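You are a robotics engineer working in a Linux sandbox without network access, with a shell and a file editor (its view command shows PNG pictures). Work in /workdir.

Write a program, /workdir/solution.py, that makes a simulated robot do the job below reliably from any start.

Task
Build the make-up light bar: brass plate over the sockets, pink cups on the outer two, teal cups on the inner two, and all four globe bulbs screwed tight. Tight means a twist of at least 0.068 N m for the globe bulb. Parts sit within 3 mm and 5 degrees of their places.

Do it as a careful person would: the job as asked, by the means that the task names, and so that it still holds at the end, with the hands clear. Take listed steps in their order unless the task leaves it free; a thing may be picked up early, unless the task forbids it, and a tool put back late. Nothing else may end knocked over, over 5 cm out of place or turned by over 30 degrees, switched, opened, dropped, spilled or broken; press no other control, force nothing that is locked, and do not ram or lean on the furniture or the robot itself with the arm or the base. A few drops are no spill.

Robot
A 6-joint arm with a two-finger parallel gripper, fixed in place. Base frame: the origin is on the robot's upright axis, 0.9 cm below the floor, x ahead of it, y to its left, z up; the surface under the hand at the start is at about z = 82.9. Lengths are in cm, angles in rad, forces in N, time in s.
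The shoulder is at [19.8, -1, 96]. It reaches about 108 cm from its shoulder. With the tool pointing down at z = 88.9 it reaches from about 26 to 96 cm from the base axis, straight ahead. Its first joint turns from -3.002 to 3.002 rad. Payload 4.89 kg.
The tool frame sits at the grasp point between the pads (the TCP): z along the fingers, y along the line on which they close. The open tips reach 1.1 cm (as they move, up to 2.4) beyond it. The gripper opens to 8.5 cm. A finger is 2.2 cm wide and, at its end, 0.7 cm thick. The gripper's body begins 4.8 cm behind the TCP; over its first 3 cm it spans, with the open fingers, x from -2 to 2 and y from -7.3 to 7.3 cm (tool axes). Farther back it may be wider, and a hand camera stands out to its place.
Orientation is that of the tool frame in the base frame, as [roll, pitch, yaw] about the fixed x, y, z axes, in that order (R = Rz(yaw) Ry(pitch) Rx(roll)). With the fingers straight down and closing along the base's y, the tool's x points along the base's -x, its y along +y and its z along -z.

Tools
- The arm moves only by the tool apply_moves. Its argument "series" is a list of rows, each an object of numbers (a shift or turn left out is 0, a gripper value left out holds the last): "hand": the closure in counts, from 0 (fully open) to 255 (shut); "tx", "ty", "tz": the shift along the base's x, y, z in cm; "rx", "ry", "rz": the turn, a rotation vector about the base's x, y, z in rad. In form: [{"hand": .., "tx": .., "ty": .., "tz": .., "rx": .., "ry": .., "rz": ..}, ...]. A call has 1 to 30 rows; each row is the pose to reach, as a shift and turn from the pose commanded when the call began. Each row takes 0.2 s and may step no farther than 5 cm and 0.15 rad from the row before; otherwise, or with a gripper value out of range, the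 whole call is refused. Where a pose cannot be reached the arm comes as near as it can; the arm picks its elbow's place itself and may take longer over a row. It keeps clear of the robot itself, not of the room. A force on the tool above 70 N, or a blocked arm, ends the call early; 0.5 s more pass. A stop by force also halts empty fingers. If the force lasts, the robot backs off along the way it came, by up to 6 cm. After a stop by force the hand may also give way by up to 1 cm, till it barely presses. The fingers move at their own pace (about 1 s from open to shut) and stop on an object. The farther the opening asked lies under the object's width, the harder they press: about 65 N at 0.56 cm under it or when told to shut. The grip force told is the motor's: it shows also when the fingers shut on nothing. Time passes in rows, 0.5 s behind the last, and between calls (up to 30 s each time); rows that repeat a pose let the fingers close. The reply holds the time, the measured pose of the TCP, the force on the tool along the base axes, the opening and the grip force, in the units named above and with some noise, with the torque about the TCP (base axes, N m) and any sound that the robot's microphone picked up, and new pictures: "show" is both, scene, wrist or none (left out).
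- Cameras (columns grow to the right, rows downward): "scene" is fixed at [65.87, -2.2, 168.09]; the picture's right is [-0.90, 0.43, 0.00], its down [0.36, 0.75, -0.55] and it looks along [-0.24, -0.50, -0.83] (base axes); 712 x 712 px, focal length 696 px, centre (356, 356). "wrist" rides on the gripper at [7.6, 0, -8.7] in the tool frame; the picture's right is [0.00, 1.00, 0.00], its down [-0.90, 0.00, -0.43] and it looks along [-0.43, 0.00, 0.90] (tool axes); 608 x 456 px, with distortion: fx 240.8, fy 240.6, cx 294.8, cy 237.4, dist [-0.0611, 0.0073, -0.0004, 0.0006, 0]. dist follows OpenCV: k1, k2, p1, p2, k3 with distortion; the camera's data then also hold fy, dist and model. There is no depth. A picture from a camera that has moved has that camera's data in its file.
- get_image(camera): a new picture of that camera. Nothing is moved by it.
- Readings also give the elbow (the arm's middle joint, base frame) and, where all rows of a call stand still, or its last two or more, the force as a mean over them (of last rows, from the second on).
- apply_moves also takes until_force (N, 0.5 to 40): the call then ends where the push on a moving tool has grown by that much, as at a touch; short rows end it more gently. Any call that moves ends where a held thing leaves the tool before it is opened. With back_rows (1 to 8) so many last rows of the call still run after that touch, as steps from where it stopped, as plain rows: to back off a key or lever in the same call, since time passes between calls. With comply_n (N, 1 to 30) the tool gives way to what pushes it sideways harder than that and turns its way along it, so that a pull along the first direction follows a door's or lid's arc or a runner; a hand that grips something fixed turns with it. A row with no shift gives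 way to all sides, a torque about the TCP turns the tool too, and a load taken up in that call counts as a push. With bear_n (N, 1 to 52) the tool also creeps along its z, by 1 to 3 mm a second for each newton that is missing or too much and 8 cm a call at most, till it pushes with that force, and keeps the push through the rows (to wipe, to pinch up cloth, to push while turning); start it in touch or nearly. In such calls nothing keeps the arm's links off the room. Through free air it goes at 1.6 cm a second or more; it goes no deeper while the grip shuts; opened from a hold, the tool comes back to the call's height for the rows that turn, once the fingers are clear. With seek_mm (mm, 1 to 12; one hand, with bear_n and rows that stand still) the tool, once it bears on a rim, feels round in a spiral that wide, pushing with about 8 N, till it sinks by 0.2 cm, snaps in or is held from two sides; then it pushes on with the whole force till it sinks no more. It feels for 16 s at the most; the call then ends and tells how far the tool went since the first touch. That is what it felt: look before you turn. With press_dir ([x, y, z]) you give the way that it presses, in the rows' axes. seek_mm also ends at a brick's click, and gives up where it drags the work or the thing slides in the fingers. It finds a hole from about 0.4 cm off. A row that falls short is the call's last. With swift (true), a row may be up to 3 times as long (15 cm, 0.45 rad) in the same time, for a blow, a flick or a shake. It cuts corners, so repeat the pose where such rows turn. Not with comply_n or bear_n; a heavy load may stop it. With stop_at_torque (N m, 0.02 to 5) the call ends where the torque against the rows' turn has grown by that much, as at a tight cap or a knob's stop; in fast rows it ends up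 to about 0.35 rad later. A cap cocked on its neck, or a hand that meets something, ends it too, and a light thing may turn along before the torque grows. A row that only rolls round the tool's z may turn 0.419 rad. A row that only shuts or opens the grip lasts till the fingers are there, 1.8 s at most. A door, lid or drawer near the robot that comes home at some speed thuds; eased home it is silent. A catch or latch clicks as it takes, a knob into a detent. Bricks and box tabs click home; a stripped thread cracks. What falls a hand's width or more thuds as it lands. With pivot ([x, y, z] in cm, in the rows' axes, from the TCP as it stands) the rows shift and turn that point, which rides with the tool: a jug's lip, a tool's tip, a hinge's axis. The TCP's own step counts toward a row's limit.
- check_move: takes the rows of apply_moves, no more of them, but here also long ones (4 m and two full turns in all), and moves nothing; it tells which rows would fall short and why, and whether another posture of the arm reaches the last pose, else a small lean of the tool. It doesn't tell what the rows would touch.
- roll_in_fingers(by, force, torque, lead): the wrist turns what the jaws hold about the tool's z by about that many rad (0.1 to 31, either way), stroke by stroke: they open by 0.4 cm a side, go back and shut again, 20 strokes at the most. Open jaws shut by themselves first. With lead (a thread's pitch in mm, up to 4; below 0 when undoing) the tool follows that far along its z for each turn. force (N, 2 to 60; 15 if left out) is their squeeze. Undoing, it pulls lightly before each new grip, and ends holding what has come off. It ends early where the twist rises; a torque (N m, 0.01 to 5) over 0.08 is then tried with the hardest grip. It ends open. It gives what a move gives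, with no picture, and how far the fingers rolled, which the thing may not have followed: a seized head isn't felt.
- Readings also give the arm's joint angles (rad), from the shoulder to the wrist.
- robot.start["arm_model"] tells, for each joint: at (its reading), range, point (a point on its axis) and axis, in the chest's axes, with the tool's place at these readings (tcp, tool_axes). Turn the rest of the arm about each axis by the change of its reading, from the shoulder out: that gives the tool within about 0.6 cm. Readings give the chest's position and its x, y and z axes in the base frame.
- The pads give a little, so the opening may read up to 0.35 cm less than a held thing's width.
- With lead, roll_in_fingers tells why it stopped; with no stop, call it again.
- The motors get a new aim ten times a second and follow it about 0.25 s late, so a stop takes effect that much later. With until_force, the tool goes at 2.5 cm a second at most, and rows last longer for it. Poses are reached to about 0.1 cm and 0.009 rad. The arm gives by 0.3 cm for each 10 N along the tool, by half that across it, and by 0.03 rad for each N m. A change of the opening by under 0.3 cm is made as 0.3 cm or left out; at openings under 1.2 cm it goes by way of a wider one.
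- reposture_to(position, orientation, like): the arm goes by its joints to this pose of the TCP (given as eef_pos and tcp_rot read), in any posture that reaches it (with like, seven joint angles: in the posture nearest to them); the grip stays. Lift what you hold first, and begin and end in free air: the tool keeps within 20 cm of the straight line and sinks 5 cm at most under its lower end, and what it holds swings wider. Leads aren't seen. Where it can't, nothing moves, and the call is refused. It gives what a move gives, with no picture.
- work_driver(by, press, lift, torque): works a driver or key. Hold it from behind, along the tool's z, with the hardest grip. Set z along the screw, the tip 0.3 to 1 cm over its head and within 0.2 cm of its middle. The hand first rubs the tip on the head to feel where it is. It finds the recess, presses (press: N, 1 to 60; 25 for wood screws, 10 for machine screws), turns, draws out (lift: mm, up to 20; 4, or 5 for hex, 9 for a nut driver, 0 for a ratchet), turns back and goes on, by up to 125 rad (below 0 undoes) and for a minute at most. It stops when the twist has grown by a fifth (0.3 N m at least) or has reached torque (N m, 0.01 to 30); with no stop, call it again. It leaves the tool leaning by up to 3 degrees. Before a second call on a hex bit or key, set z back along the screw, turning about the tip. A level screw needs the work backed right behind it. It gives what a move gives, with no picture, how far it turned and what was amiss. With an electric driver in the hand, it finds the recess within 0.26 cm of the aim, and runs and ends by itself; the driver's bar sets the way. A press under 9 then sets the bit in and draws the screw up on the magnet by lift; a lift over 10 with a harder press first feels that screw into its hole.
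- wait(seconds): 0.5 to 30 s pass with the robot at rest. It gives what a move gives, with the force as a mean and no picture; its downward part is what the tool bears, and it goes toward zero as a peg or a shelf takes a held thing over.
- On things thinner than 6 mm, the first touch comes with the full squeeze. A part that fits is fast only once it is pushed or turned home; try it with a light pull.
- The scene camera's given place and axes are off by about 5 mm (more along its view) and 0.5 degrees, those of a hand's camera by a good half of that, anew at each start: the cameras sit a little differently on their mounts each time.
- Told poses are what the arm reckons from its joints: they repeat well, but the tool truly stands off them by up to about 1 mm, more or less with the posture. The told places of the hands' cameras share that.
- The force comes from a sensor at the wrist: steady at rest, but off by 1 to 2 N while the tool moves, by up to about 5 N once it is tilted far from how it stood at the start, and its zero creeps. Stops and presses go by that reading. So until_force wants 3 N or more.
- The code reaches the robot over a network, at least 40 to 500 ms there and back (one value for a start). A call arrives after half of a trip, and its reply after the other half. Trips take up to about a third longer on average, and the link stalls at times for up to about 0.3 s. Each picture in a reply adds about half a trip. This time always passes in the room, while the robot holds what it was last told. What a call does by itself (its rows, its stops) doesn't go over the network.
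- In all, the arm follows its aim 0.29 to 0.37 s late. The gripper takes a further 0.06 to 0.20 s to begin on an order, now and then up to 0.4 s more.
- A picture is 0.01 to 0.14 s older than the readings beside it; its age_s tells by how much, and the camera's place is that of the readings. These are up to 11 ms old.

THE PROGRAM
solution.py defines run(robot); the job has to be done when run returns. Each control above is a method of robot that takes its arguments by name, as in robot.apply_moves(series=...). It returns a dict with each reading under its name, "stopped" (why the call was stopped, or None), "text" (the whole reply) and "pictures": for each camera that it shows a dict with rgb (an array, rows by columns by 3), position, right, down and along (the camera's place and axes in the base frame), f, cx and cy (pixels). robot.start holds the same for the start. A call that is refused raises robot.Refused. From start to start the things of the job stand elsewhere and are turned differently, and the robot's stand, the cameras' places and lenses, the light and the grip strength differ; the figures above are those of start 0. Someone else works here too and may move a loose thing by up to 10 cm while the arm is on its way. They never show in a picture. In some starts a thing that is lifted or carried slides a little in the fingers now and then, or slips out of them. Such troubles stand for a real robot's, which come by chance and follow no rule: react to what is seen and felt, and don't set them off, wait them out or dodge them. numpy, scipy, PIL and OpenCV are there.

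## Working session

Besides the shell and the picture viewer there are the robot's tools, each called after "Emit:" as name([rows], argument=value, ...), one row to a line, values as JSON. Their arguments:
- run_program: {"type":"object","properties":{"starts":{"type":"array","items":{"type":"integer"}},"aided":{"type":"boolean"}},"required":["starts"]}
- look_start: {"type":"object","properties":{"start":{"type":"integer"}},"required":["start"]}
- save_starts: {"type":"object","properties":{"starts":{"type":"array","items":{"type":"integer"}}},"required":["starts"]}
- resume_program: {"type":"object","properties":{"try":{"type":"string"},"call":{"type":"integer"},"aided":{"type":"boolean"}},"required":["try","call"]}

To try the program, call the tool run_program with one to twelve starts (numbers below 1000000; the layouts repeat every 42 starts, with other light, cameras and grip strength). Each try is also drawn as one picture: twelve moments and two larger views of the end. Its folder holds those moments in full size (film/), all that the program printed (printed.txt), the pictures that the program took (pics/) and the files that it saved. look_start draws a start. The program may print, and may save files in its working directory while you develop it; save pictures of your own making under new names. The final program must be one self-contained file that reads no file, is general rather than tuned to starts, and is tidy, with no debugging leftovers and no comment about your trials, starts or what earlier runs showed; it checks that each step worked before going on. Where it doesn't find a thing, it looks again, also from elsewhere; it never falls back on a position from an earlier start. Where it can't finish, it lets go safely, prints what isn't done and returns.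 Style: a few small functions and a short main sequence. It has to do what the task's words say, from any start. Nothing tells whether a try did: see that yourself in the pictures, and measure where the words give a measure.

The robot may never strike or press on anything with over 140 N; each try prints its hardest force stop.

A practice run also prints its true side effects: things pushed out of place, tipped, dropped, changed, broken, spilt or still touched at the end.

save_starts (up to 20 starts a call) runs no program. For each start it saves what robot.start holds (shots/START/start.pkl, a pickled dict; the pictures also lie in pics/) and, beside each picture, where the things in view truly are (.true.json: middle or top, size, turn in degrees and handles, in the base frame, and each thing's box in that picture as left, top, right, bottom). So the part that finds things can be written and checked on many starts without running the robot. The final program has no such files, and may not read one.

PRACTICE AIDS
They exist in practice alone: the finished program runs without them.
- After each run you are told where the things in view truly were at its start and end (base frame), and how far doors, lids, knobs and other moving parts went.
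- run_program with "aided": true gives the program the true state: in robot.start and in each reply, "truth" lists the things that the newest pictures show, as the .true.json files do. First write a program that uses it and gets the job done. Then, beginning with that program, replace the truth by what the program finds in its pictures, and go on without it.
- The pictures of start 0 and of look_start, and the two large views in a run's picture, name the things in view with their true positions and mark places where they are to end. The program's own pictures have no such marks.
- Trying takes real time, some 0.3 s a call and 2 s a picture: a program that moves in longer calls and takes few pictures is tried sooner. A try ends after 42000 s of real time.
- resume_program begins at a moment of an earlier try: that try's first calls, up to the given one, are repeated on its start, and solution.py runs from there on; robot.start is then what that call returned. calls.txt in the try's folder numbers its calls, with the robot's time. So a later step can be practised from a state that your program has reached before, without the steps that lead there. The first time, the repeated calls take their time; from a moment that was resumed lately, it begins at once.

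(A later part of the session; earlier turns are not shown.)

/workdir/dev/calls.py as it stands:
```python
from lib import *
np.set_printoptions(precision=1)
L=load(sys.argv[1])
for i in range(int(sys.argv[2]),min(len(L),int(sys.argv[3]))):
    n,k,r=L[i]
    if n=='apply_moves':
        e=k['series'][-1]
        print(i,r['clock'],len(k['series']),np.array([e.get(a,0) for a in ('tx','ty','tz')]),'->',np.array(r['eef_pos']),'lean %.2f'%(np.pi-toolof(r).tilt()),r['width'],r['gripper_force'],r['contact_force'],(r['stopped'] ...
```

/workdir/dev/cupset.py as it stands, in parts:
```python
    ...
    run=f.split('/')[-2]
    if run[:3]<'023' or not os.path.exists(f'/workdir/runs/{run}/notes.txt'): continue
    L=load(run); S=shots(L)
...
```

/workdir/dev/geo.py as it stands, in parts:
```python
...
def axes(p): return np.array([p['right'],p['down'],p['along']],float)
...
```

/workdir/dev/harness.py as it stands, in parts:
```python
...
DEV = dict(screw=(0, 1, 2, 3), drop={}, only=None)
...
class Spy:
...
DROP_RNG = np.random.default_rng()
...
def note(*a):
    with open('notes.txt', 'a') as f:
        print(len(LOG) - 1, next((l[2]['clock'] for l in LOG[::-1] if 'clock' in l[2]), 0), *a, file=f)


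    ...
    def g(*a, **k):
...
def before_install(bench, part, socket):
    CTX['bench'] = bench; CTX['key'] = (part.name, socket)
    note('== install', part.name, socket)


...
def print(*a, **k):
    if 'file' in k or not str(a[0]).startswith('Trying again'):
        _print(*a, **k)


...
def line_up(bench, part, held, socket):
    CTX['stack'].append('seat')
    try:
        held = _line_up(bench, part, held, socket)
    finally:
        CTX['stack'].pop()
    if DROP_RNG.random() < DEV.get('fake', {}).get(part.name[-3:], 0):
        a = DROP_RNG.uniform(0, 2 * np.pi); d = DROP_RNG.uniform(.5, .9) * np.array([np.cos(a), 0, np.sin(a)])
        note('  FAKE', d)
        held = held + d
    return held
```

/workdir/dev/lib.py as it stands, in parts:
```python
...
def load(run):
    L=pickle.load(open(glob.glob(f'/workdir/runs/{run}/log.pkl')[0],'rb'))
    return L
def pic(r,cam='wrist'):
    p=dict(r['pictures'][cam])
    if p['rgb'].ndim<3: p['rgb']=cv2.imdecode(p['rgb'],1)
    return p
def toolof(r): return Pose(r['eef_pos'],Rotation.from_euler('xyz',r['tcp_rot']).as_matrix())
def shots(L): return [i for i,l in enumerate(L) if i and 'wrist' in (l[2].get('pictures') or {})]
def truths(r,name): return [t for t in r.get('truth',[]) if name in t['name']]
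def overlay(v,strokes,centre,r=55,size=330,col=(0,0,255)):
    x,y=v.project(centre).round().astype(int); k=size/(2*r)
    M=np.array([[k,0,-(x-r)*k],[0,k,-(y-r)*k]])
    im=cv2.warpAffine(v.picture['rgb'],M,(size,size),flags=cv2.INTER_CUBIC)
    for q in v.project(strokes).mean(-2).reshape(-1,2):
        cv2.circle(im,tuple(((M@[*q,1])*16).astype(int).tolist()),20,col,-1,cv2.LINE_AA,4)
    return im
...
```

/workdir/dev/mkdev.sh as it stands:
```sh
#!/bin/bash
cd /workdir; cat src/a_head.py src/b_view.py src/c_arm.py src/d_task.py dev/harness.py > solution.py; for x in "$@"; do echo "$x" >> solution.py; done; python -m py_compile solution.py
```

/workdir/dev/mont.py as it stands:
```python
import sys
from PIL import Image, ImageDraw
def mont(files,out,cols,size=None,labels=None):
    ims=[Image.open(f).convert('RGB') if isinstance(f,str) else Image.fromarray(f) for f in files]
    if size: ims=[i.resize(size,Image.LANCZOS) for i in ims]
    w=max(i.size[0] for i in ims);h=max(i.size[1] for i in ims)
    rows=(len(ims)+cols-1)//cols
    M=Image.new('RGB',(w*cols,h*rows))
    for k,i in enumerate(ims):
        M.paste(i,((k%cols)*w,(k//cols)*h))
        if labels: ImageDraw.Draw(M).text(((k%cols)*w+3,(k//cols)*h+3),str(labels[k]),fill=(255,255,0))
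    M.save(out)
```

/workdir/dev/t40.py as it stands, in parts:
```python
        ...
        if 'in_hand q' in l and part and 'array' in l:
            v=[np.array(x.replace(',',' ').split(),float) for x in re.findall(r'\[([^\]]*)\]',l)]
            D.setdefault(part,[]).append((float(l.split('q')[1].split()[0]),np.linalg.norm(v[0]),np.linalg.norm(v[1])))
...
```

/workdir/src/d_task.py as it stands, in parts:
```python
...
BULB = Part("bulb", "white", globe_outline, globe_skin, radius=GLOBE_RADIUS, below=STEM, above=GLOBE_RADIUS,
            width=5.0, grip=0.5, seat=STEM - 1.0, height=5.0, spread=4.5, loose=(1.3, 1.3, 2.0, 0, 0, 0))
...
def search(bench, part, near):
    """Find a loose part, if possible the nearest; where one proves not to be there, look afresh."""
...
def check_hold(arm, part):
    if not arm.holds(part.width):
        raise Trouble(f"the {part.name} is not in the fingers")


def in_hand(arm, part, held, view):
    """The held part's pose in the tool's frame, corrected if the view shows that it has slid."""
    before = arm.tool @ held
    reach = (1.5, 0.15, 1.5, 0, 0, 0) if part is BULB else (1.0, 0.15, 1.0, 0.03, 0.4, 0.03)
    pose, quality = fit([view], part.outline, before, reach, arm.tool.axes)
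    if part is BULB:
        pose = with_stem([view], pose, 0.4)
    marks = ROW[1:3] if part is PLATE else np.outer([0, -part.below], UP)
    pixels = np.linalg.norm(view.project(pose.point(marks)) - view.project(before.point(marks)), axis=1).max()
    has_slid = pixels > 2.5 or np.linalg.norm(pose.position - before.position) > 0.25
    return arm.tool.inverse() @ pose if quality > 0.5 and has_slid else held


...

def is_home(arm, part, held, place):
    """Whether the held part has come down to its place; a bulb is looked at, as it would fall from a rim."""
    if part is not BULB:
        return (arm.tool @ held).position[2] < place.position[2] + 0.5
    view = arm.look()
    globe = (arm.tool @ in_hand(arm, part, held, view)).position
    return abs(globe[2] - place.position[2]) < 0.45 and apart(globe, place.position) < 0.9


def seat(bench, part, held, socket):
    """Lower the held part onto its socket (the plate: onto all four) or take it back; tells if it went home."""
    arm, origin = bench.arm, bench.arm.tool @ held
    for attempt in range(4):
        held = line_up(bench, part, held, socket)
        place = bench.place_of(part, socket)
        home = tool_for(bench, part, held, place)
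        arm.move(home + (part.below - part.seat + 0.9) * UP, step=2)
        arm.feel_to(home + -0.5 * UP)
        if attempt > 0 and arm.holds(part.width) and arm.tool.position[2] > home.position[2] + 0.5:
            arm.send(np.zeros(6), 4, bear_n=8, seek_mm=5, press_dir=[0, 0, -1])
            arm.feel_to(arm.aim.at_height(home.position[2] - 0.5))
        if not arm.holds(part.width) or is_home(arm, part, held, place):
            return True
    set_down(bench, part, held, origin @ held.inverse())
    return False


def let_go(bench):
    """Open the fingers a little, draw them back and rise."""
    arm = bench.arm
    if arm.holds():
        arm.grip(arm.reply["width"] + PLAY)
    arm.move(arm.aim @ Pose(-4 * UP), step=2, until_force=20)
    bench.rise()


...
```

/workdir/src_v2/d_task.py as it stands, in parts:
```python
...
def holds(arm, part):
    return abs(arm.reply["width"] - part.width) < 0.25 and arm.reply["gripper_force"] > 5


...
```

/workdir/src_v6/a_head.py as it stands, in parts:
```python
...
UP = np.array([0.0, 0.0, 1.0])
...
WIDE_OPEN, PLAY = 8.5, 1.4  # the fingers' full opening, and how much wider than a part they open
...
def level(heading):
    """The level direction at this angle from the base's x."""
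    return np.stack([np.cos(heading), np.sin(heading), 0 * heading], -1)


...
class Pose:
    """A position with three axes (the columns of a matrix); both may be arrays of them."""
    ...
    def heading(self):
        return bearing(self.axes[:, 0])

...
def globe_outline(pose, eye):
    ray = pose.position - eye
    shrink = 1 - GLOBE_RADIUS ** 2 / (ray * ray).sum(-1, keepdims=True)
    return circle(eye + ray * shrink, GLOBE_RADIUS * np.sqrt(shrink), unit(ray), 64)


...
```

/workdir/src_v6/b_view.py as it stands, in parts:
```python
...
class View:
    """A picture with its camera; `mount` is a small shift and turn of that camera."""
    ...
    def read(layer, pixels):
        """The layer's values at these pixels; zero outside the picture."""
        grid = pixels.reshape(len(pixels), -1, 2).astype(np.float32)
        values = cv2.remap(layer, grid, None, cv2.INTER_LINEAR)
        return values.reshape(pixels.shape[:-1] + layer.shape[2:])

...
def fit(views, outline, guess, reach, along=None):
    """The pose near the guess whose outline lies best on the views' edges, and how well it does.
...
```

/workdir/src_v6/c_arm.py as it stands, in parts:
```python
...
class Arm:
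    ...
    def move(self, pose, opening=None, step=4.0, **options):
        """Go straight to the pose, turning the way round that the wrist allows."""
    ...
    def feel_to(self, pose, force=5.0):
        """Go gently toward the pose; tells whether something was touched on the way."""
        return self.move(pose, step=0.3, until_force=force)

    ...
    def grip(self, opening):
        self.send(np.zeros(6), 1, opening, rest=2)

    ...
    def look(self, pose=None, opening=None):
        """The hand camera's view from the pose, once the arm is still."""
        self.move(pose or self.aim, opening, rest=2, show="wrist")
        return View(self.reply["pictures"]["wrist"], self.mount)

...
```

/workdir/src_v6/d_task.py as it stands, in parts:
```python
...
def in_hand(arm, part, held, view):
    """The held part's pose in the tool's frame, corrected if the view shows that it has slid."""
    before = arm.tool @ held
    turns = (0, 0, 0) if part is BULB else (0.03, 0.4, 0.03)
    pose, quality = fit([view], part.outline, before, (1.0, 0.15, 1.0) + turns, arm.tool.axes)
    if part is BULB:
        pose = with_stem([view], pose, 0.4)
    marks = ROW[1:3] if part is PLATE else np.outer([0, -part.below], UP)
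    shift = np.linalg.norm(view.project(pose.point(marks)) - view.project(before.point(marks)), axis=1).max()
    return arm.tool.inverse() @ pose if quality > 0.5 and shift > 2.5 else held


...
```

```bash
cd /workdir/dev && python calls.py 064_start1030 50 60; echo; python calls.py 064_start1037 388 402; echo; python calls.py 064_start1005 350 366; cd ..; sed -n '/^392 /,/^414 /p' runs/064_start1037/notes.txt | cut -c1-150|head -12; sed -n '/^355 /,/^377 /p' runs/064_start1005/notes.txt | cut -c1-150|head -12; cd dev; python - <<'E'
from lib import *
L=load('064_start1030'); print(L[56][1]); print(L[56][2]['text'])
ims=[]
for run,I in (('064_start1037',(388,406)),('064_start1005',(351,369))):
    L=load(run); S=[s for s in shots(L) if I[0]<=s<=I[1]][:4]; print(S)
    ims.append(np.hstack([cv2.resize(pic(L[s][2])['rgb'][60:400,120:480],(480,453)) for s in S]))
    for s in S: print(s,[(t['centre'],t['tilt']) for t in truths(L[s][2],'globe')])
cv2.imwrite('../pics/sheet.png',np.vstack(ims)[...,::-1])
E
```

```text
50 64.7 2 [0.  0.  3.8] -> [ 30.6 -61.4  90.8] lean 0.01 5.6 47.0 [-0.2, -0.1, -2.6]  
51 66.4 4 [-0.  9. -0.] -> [ 30.6 -52.3  90.8] lean 0.01 5.6 47.1 [0.4, -0.7, -1.9]  
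52 67.8 3 [0. 0. 0.] -> [ 30.6 -52.3  90.8] lean 0.01 5.6 47.3 [-0.1, -0.8, -1.6]  
54 69.5 1 [ 0.   0.  -0.4] -> [ 30.6 -52.3  90.4] lean 0.01 5.6 47.5 [0.4, -0.1, -1.6]  
55 73.8 17 [ 0.   0.  -4.9] -> [ 30.6 -52.4  86. ] lean 0.01 5.6 47.7 [0.1, -0.6, 0.5] stopped in row 17: the force on the tool changed by as much as was ask 
56 74.8 3 [0. 0. 0.] -> [ 30.6 -52.4  85.9] lean 0.01 7.03 0.1 [-0.2, 0.1, 0.2] stopped in row 1: the force on the tool passed its limit at 70 N (the  
57 77.3 3 [-0.  0.  4.] -> [ 30.6 -52.3  90. ] lean 0.01 5.63 0.0 [-0.1, -0.5, -0.3]  
58 78.6 2 [0.  0.  6.2] -> [ 30.6 -52.3  96.2] lean 0.01 5.63 0.0 [-0.5, -0.1, -0.3]  
59 79.7 1 [0. 0. 0.] -> [ 30.6 -52.4  96.2] lean 0.01 5.63 0.0 [-0.3, -0.3, -0.8]  

388 489.0 2 [0.  0.  3.4] -> [ 32.9 -69.2  94. ] lean 0.25 4.97 18.1 [0.4, -0.3, -0.6]  
389 490.8 5 [ 3.6 10.1  0.1] -> [ 36.5 -59.   94. ] lean 0.25 4.97 18.7 [0.2, -0.3, -0.1]  
390 492.2 3 [0. 0. 0.] -> [ 36.5 -59.1  94. ] lean 0.25 4.97 18.3 [0.1, -0.3, -0.1]  
393 494.4 4 [ 0.4  7.5 -0.6] -> [ 37.  -51.6  93.4] lean 0.26 4.97 18.3 [0.3, -0.4, -0.1]  
394 496.6 9 [ 0.   0.  -2.4] -> [ 37.  -51.5  91.9] lean 0.25 4.97 18.8 [-0.9, 3.5, 0.7] stopped in row 8: the force on the tool changed by as much as was aske 
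395 498.0 3 [0. 0. 0.] -> [ 37.  -51.5  92. ] lean 0.25 4.97 19.2 [0.3, 3.3, 1.0]  
398 500.1 3 [0. 0. 0.] -> [ 37.  -51.6  92. ] lean 0.26 6.4 0.1 [0.0, 0.1, -0.1]  
399 502.5 3 [0.  1.  3.9] -> [ 37.  -50.6  95.8] lean 0.26 6.4 0.0 [0.4, -0.2, -0.2]  
400 503.5 1 [0. 0. 0.] -> [ 37.  -50.6  95.8] lean 0.26 6.4 0.1 [0.3, -0.3, -0.2]  
401 504.5 1 [0. 0. 0.] -> [ 37.  -50.6  95.8] lean 0.26 6.4 0.1 [0.3, -0.2, -0.2]  

350 407.8 3 [0. 0. 2.] -> [60.8 18.9 94.8] lean 0.25 4.97 17.4 [-0.2, 0.6, -0.8]  
351 408.7 1 [0. 0. 0.] -> [60.8 18.9 94.8] lean 0.25 4.97 17.5 [-0.4, 0.2, -0.7]  
352 410.2 4 [ 8.  -0.7  0. ] -> [68.7 18.2 94.8] lean 0.25 4.97 17.3 [-0.5, 0.7, -0.7]  
353 411.6 3 [0. 0. 0.] -> [68.7 18.2 94.8] lean 0.25 4.97 17.8 [-0.5, 0.5, -0.9]  
356 413.8 5 [-8.   0.6 -1.1] -> [60.7 18.8 93.7] lean 0.25 4.97 17.6 [0.0, 0.7, -0.7]  
357 416.2 9 [ 0.   0.  -2.4] -> [60.6 18.8 92. ] lean 0.25 4.97 17.5 [-3.7, 0.6, 0.5] stopped in row 9: the force on the tool changed by as much as was aske 
358 417.5 3 [0. 0. 0.] -> [60.6 18.8 92. ] lean 0.25 4.97 17.6 [-3.3, 0.5, 0.4]  
361 419.8 3 [0. 0. 0.] -> [60.7 18.7 92. ] lean 0.26 6.41 0.0 [-0.1, 0.4, -0.2]  
362 422.1 3 [-1.   0.   3.9] -> [59.7 18.8 95.8] lean 0.26 6.41 0.1 [-0.1, 0.4, -1.0]  
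363 423.1 1 [0.  0.  0.1] -> [59.7 18.8 95.9] lean 0.26 6.41 0.1 [-0.2, 0.5, -0.7]  
364 424.0 1 [0. 0. 0.] -> [59.7 18.8 95.9] lean 0.26 6.41 0.0 [-0.2, 0.5, -0.8]  
392 492.2   with_stem q 0.65 [ 4.16  0.95 11.18] tilt 0.2 err (array([ 0.01, -0.1 , -0.02]), 0)
392 492.2   FAKE [ 0.46  0.   -0.31]
396 498.0   in_hand q 1.02 [-0.5   0.01  0.28] tilt 0.2 err (array([-0.01, -0.2 ,  0.  ]), 6)
397 498.0   with_stem q 0.48 [4.24 8.55 9.2 ] tilt 8.2 err (array([ 0.06, -0.02,  0.02]), 6)
397 498.0   SLID [-0.5   0.01  0.28] [ 0. -0.  0.]
397 498.0   is_home True believed [-0.02  0.11  0.47]
397 498.0   seated [-0.04 -0.41  0.29] [0.3, 3.3, 1.0]
406 508.8   sits q 0.30 [4.19 9.3  8.54] tilt 0.0 err (array([ 8.47, -0.17, -0.45]), 0)
407 508.8   sits q 0.47 [ 5.29 10.06  6.87] tilt 0.0 err (array([ 9.61,  0.54, -2.13]), 0)
413 520.5   sits q 0.34 [4.39 9.22 8.17] tilt 0.0 err (array([ 8.67, -0.25, -0.83]), 0)
414 520.5   sits q 0.34 [3.72 9.32 6.87] tilt 0.0 err (array([ 8.01, -0.12, -2.13]), 0)
355 411.6   with_stem q 0.69 [ 4.29  0.45 11.95] tilt 1.0 err (array([ 0.08, -0.01, -0.06]), 1)
355 411.6   SLID [-0.64  0.04  0.09] [ 0.01  0.   -0.  ]
355 411.6   FAKE [ 0.59  0.   -0.04]
359 417.5   in_hand q 1.09 [-0.56 -0.01  0.04] tilt 0.3 err (array([ 0.17, -0.04, -0.07]), 5)
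360 417.5   with_stem q 0.47 [4.26 8.58 9.15] tilt 6.9 err (array([ 0.02,  0.03, -0.06]), 5)
360 417.5   SLID [-0.56 -0.01  0.04] [ 0. -0.  0.]
360 417.5   is_home True believed [-0.13  0.03  0.17]
360 417.5   seated [ 0.43 -0.05  0.21] [-3.3, 0.5, 0.4]
369 427.6   sits q 0.29 [4.46 9.19 8.17] tilt 0.0 err (array([ 0.49,  8.69, -0.85]), 0)
370 427.6   sits q 0.48 [2.95 9.97 6.87] tilt 0.0 err (array([-0.41,  7.26, -2.15]), 0)
376 438.8   sits q 0.35 [4.44 9.23 8.17] tilt 0.0 err (array([ 0.45,  8.69, -0.85]), 0)
377 438.8   sits q 0.37 [3.77 9.4  6.87] tilt 0.0 err (array([ 0.22,  8.03, -2.15]), 0)
{'series': [{'tx': 0.0, 'ty': 0.0, 'tz': 0.0, 'rx': 0.0, 'ry': 0.0, 'rz': 0.0, 'hand': 45.00000000000001}, {'tx': 0.0, 'ty': 0.0, 'tz': 0.0, 'rx': 0.0, 'ry': 0.0, 'rz': 0.0, 'hand': 45.00000000000001}, {'tx': 0.0, 'ty': 0.0, 'tz': 0.0, 'rx': 0.0, 'ry': 0.0, 'rz': 0.0, 'hand': 45.00000000000001}]}
clock: 74.8
eef_pos: [30.6, -52.36, 85.94]
tcp_rot: [3.14, 0.005, -3.138]
contact_force: [-0.2, 0.1, 0.2]
mean force: [-1.23, 3.18, 7.32]
torque: [0.01, -0.05, -0.01]
width: 7.03
gripper_force: 0.1
joint angles: [-1.368, 0.391, 0.0, 1.876, 2.265, 1.566, -1.372]
elbow: [10.01, -15.71, 135.3]
joints allow a turn about the tool's z of: [4.363, -1.571]
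chest position: [0.0, -0.02, 95.99]
chest axes: [[1.0, 0.0, 0.0], [0.0, 1.0, 0.0001], [0.0, -0.0001, 1.0]]
stops so far: 1, the hardest at 70 N
stopped in row 1: the force on the tool passed its limit at 70 N (the readings are from after the stop); the commanded pose is now the measured one
[390, 395, 403, 405]
390 [([41.0, -69.7, 86.6], 0), ([36.5, -59.2, 92.0], 0), ([28.5, -50.8, 89.8], 0), ([20.0, -50.3, 89.8], 0)]
395 [([41.0, -69.7, 86.6], 0), ([37.0, -51.5, 90.0], 6), ([28.5, -50.9, 89.9], 1), ([20.0, -50.5, 89.9], 1)]
403 [([41.0, -69.7, 86.6], 0), ([41.6, -64.9, 84.2], 67), ([28.5, -50.8, 89.8], 0), ([20.0, -50.4, 89.8], 0)]
405 [([41.0, -69.7, 86.6], 0), ([41.6, -64.9, 84.2], 67), ([28.5, -50.8, 89.8], 0), ([20.0, -50.4, 89.8], 0)]
[353, 358, 366, 368]
353 [([78.8, 22.3, 86.8], 0), ([68.7, 18.2, 93.0], 1), ([59.6, 10.4, 90.0], 0), ([58.9, 2.0, 90.0], 0)]
358 [([78.8, 22.3, 86.8], 0), ([60.5, 18.9, 90.2], 5), ([59.7, 10.4, 90.0], 1), ([59.0, 2.0, 90.0], 1)]
366 [([78.8, 22.3, 86.8], 0), ([72.6, 25.5, 84.4], 67), ([59.6, 10.4, 90.0], 0), ([58.9, 2.0, 90.0], 0)]
368 [([78.8, 22.3, 86.8], 0), ([72.6, 25.5, 84.4], 67), ([59.6, 10.4, 90.0], 0), ([58.9, 2.0, 90.0], 0)]
```

View /workdir/pics/sheet.png

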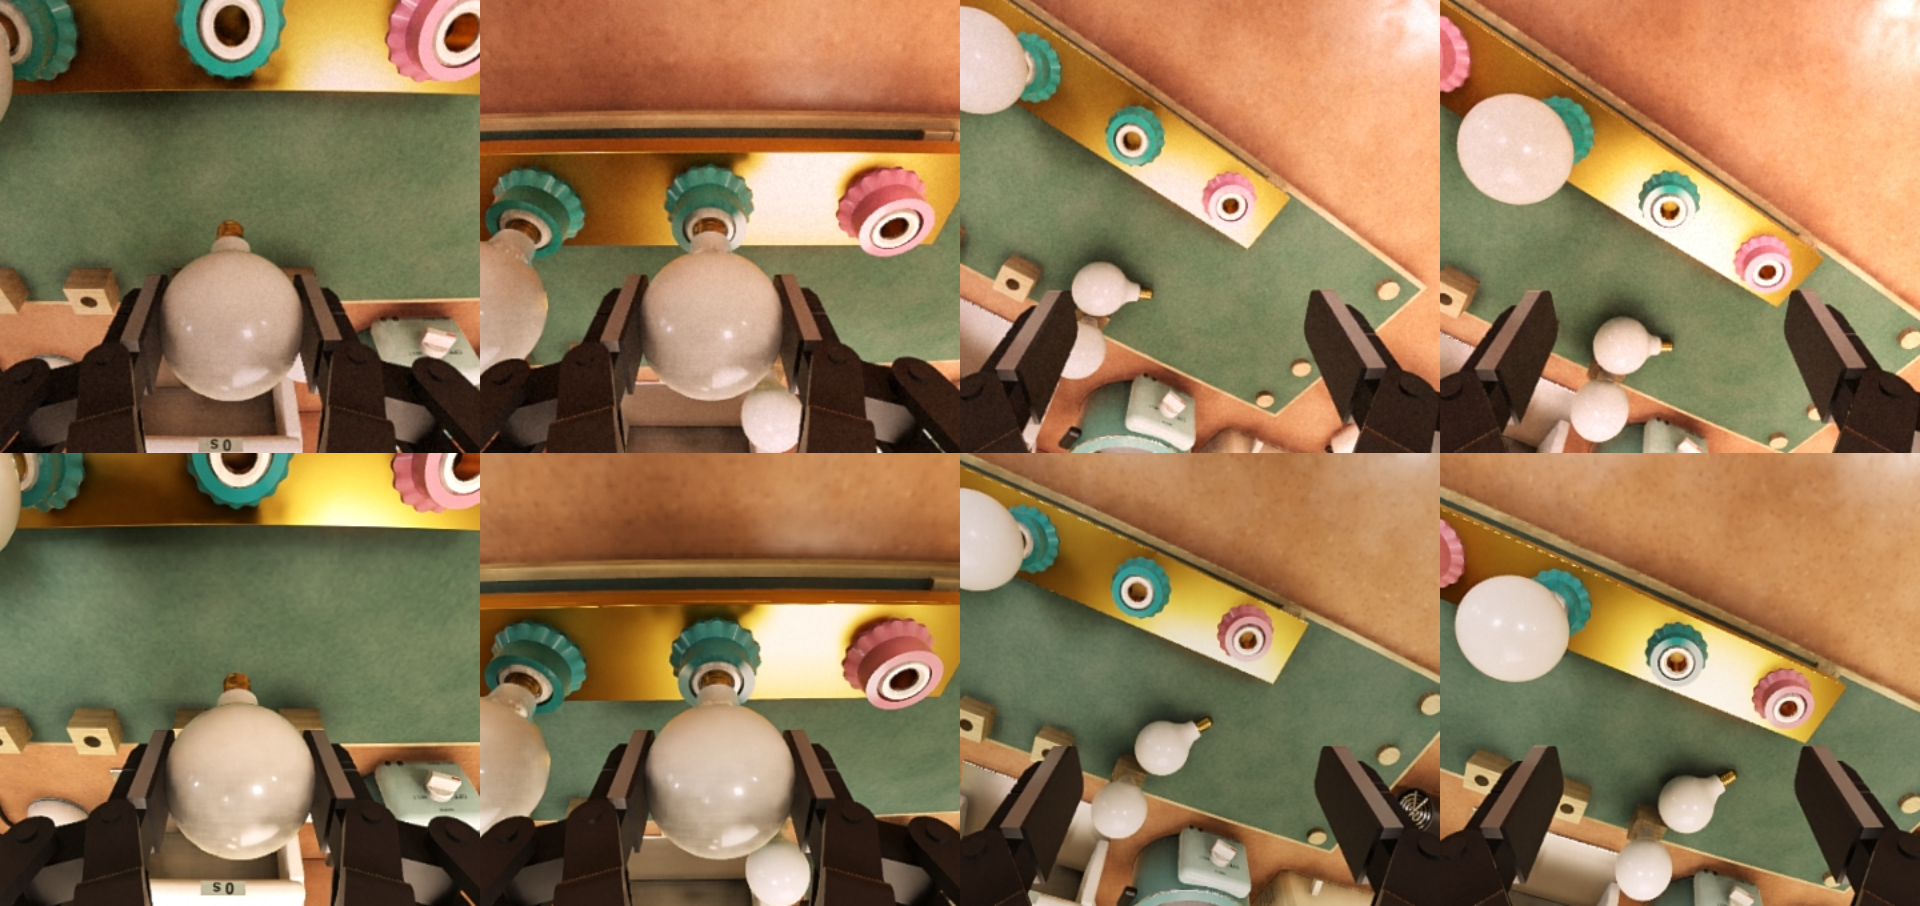

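```bash
cd /workdir && for s in 1036 1030 1037 1005; do python - $s <<'E'
import sys,re
sys.path.insert(0,'dev')
from lib import *
run='064_start'+sys.argv[1]
L=load(run); N=open(f'runs/{run}/notes.txt').read().splitlines()
np.set_printoptions(precision=2)
part=None
for n in N:
    if '== install' in n: part=n.split('install')[1].split()
    if 'is_home' in n and part[0]=='bulb':
        i=int(n.split()[0]); j=max(s for s in shots(L) if s<=i)
        f=L[j+1]; g=f[1]['guess'][0]; bel=np.array(re.search(r'\[([^\]]*)\]',n)[1].split(),float)
        miss=bel+f[2]['position']-g
        t=min(truths(L[j][2],'globe'),key=lambda t:np.linalg.norm(t['centre']-g))
        tool=toolof(L[j][2]); x=level(tool.heading()); y=np.cross(UP,x)
        dF=np.subtract(L[j][2]['contact_force'],L[j-2][2]['contact_force'])
        print(sys.argv[1],part[1],n.split()[3],np.array([miss@x,miss@y,miss[2]]),'q %.2f'%f[2]['quality'],'tilt',t['tilt'],'z',t['centre'][2],'F',np.array([dF@x,dF@y,dF[2]]),'stop',bool(L[j-1][2]['stopped']))
E
done
```

```text
1036 0 True [-0.4  -0.02  0.28] q 0.94 tilt 5 z 89.9 F [ 0.42 -0.15  0.8 ] stop True
1036 1 False [-0.79 -0.02  1.1 ] q 1.00 tilt 0 z 90.8 F [0.   0.14 0.2 ] stop True
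1036 1 True [ 0.12 -0.    0.19] q 0.91 tilt 3 z 89.9 F [-0.83  1.15 -0.1 ] stop False
1036 2 False [0.51 0.   1.07] q 0.91 tilt 0 z 90.8 F [0.08 0.21 0.6 ] stop True
1036 2 True [-0.34 -0.01  0.27] q 0.95 tilt 5 z 89.9 F [0.65 0.48 0.6 ] stop True
1036 3 True [-0.26 -0.04  0.04] q 0.84 tilt 4 z 89.9 F [-1.53  1.16  0.6 ] stop True
1030 0 True [-0.07 -0.01  0.13] q 0.94 tilt 0 z 90.2 F [-0.3 -0.7  1.1] stop True
1030 1 True [0.26 0.02 0.3 ] q 0.96 tilt 5 z 90.4 F [-2.61 -1.48  1.6 ] stop True
1030 2 True [0.16 0.02 0.26] q 0.88 tilt 5 z 90.4 F [-0.3  0.2  0.4] stop True
1030 3 True [-0.15 -0.01  0.34] q 0.91 tilt 0 z 90.4 F [0.3 0.2 0.8] stop False
1037 0 False [ 0.59 -0.    1.15] q 0.95 tilt 0 z 90.8 F [ 0.63 -0.57  0.7 ] stop True
1037 0 True [0.21 0.01 0.2 ] q 0.98 tilt 1 z 89.9 F [-1.17  1.24 -0.5 ] stop True
1037 1 True [0.21 0.02 0.25] q 1.00 tilt 4 z 90.0 F [ 0.11 -0.19  0.6 ] stop True
1037 2 True [-0.45  0.01  0.32] q 1.02 tilt 6 z 90.0 F [3.7  0.19 1.1 ] stop True
1037 2 False [-0.93  0.06 -0.32] q 0.66 tilt 1 z 89.9 F [-1.67 -0.59 -0.8 ] stop True
1037 2 True [ 0.04 -0.    0.14] q 0.78 tilt 0 z 89.8 F [-1.61  0.21 -1.7 ] stop True
1037 3 True [-0.1 -0.   0.1] q 1.00 tilt 0 z 89.8 F [ 0.41 -0.18  0.6 ] stop True
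1005 0 False [ 0.55 -0.09  1.09] q 0.98 tilt 0 z 91.0 F [-0.09 -0.11  0.7 ] stop True
1005 0 True [-0.08  0.04  0.29] q 1.02 tilt 1 z 90.2 F [0.18 0.22 0.1 ] stop False
1005 1 True [-0.42 -0.04  0.17] q 1.07 tilt 2 z 90.1 F [3.4 1.3 1.5] stop True
1005 2 False [-0.63 -0.08  1.09] q 1.01 tilt 1 z 91.0 F [ 0.53 -0.36  0.3 ] stop True
1005 2 True [-0.42 -0.01  0.27] q 1.09 tilt 5 z 90.2 F [3.27 0.47 1.1 ] stop True
1005 2 True [-0.07 -0.03  0.09] q 0.81 tilt 0 z 90.0 F [ 0.02 -0.2   0.9 ] stop True
1005 3 False [-0.61 -0.02  1.09] q 1.09 tilt 0 z 91.0 F [0.5  0.04 0.1 ] stop True
1005 3 True [ 0.13 -0.04  0.24] q 1.13 tilt 3 z 90.2 F [-0.66  0.65 -0.3 ] stop False
```

```bash
cd /workdir && python - <<'E'
p='src/d_task.py'; s=open(p).read()
def rep(a,b):
    global s
    assert s.count(a)==1,(s.count(a),a)
    s=s.replace(a,b)
a=s.index('def is_home('); b=s.index('def seat(bench')
s=s[:a]+'''def stands_in(arm, held, place):
    """Look whether the held bulb is in its socket, and right it there, as a wedged one may jump out."""
    for _ in range(2):
        view = arm.look()
        miss = (arm.tool @ in_hand(arm, BULB, held, view)).position - place.position
        if abs(miss[2]) > 0.45 or np.linalg.norm(miss) > 0.9:
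            return False
        if np.linalg.norm(miss) < 0.25:
            break
        arm.feel_to(arm.aim + miss * [-1, -1, 0])
        arm.feel_to(arm.aim + -0.6 * UP)
    return True


'''+s[b:]
rep('''        if not arm.holds(part.width) or is_home(arm, part, held, place):
            return True
''','''        if not arm.holds(part.width):
            return True
        if stands_in(arm, held, place) if part is BULB else arm.tool.position[2] < home.position[2] + 0.5:
            return True
''')
rep('''    if arm.holds():
        arm.grip(arm.reply["width"] + PLAY)
    arm.move(arm.aim @ Pose(-4 * UP), step=2, until_force=20)
''','''    opening = arm.reply["width"] + PLAY if arm.holds() else None
    arm.grip(opening)
    arm.move(arm.aim @ Pose(-4 * UP), opening, step=2, until_force=20)
''')
open(p,'w').write(s)
E
sed -i "s/^traced('is_home'.*/traced('stands_in', lambda r, arm, held, place: note('  is_home', r, 'believed', (arm.tool @ held).position - place.position, arm.reply['contact_force']))/" dev/harness.py
grep -n " 73.8 s\| 74.8 s" runs/064_start1030/calls.txt; grep -h "picked 5.[56]" runs/0[3-6]*/notes.txt | awk '{print $5}' | sort -n | tr '\n' ' '
cd dev; python - <<'E'
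from lib import *
L=load('064_start1037')
for i in (543,554):
    j=max(s for s in shots(L) if s<=i); f=L[j+1]; v=View(pic(L[j][2]),f[1]['mount']); g=Pose(*f[1]['guess']); tool=toolof(L[j][2])
    for r in (1.5,1.0):
        print([ (round(float(q),2),(tool.axes.T@(p.position-g.position)).round(2).tolist()) for p,q in (fit([v],globe_outline,g,(r,.15,r,0,0,0),tool.axes) for _ in range(4))])
    if i==543:
        im=np.hstack([overlay(v,globe_outline(p,v.eye),g.position,r=100,size=600) for p in (g,Pose(f[2]['position']))])
cv2.imwrite('../pics/sheet.png',im[...,::-1])
E
```

```text
39:39 73.8 s apply_moves
40:40 74.8 s apply_moves
16.8 17.4 17.5 17.8 18.1 18.3 18.5 19.2 19.3 19.4 19.5 20.0 20.8 21.1 21.9 21.9 22.5 23.5 24.3 24.5 24.5 27.0 27.0 29.0 29.1 29.1 29.5 30.6 31.0 31.5 32.8 33.0 33.1 33.9 35.1 36.6 36.8 37.1 37.2 37.5 42.1 43.5 43.5 45.6 45.6 45.7 47.4 47.7 50.8 [(0.66, [-0.37, -0.06, 0.98]), (0.66, [-0.37, -0.06, 0.98]), (0.66, [-0.36, -0.06, 0.98]), (0.66, [-0.36, -0.06, 0.97])]
[(0.78, [0.04, -0.02, -0.01]), (0.66, [-0.36, -0.06, 0.97]), (0.78, [0.04, -0.02, -0.01]), (0.66, [-0.37, -0.06, 0.98])]
[(0.78, [0.07, -0.03, -0.0]), (0.67, [-0.39, -0.03, 1.03]), (0.78, [0.07, -0.03, -0.0]), (0.78, [0.07, -0.03, -0.0])]
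[(0.78, [0.07, -0.03, -0.0]), (0.78, [0.07, -0.03, -0.0]), (0.78, [0.07, -0.03, -0.0]), (0.78, [0.07, -0.03, -0.0])]
```

View /workdir/pics/sheet.png

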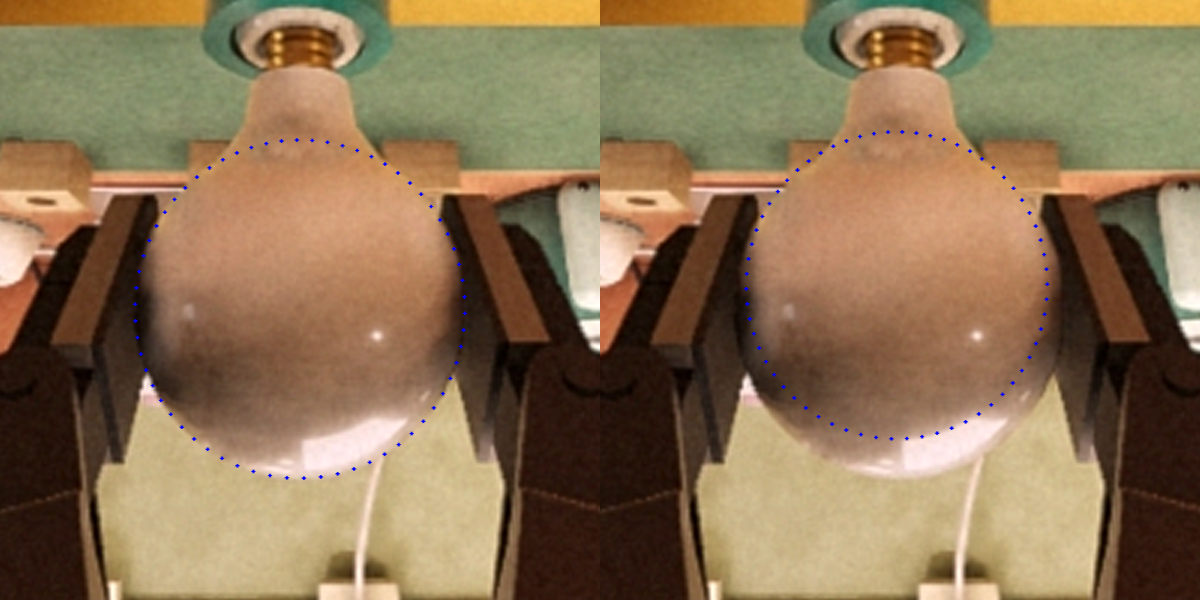

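```bash
cd /workdir && python - <<'E'
p='src/d_task.py'; s=open(p).read()
def rep(a,b):
    global s
    assert s.count(a)==1,(s.count(a),a)
    s=s.replace(a,b)
rep('''    reach = (1.5, 0.15, 1.5, 0, 0, 0) if part is BULB else (1.0, 0.15, 1.0, 0.03, 0.4, 0.03)
    pose, quality = fit([view], part.outline, before, reach, arm.tool.axes)
''','''    turns = (0, 0, 0) if part is BULB else (0.03, 0.4, 0.03)
    fits = [fit([view], part.outline, before, (far, 0.15, far) + turns, arm.tool.axes) for far in (0.3, 0.9, 1.5)]
    pose, quality = max(fits, key=lambda option: option[1])
''')
open(p,'w').write(s)
p='dev/harness.py'; s=open(p).read()
rep("""        note('  FAKE', d)
""","""        if part is BULB and DEV.get('wedge'):
            x = bench.arm.tool.axes.T @ level(bench.across); z = bench.arm.tool.axes.T @ UP
            d = x * DROP_RNG.uniform(.35, .58) * DROP_RNG.choice([1, 1, -1]) + z * DROP_RNG.uniform(-.4, .4)
        note('  FAKE', d)
""")
open(p,'w').write(s)
E
dev/mkdev.sh "DEV['screw']=(); DEV['wedge']=1; DEV['fake']={'ate':.3,'cup':.2,'ulb':.9}"
```

```text
(no output)
```

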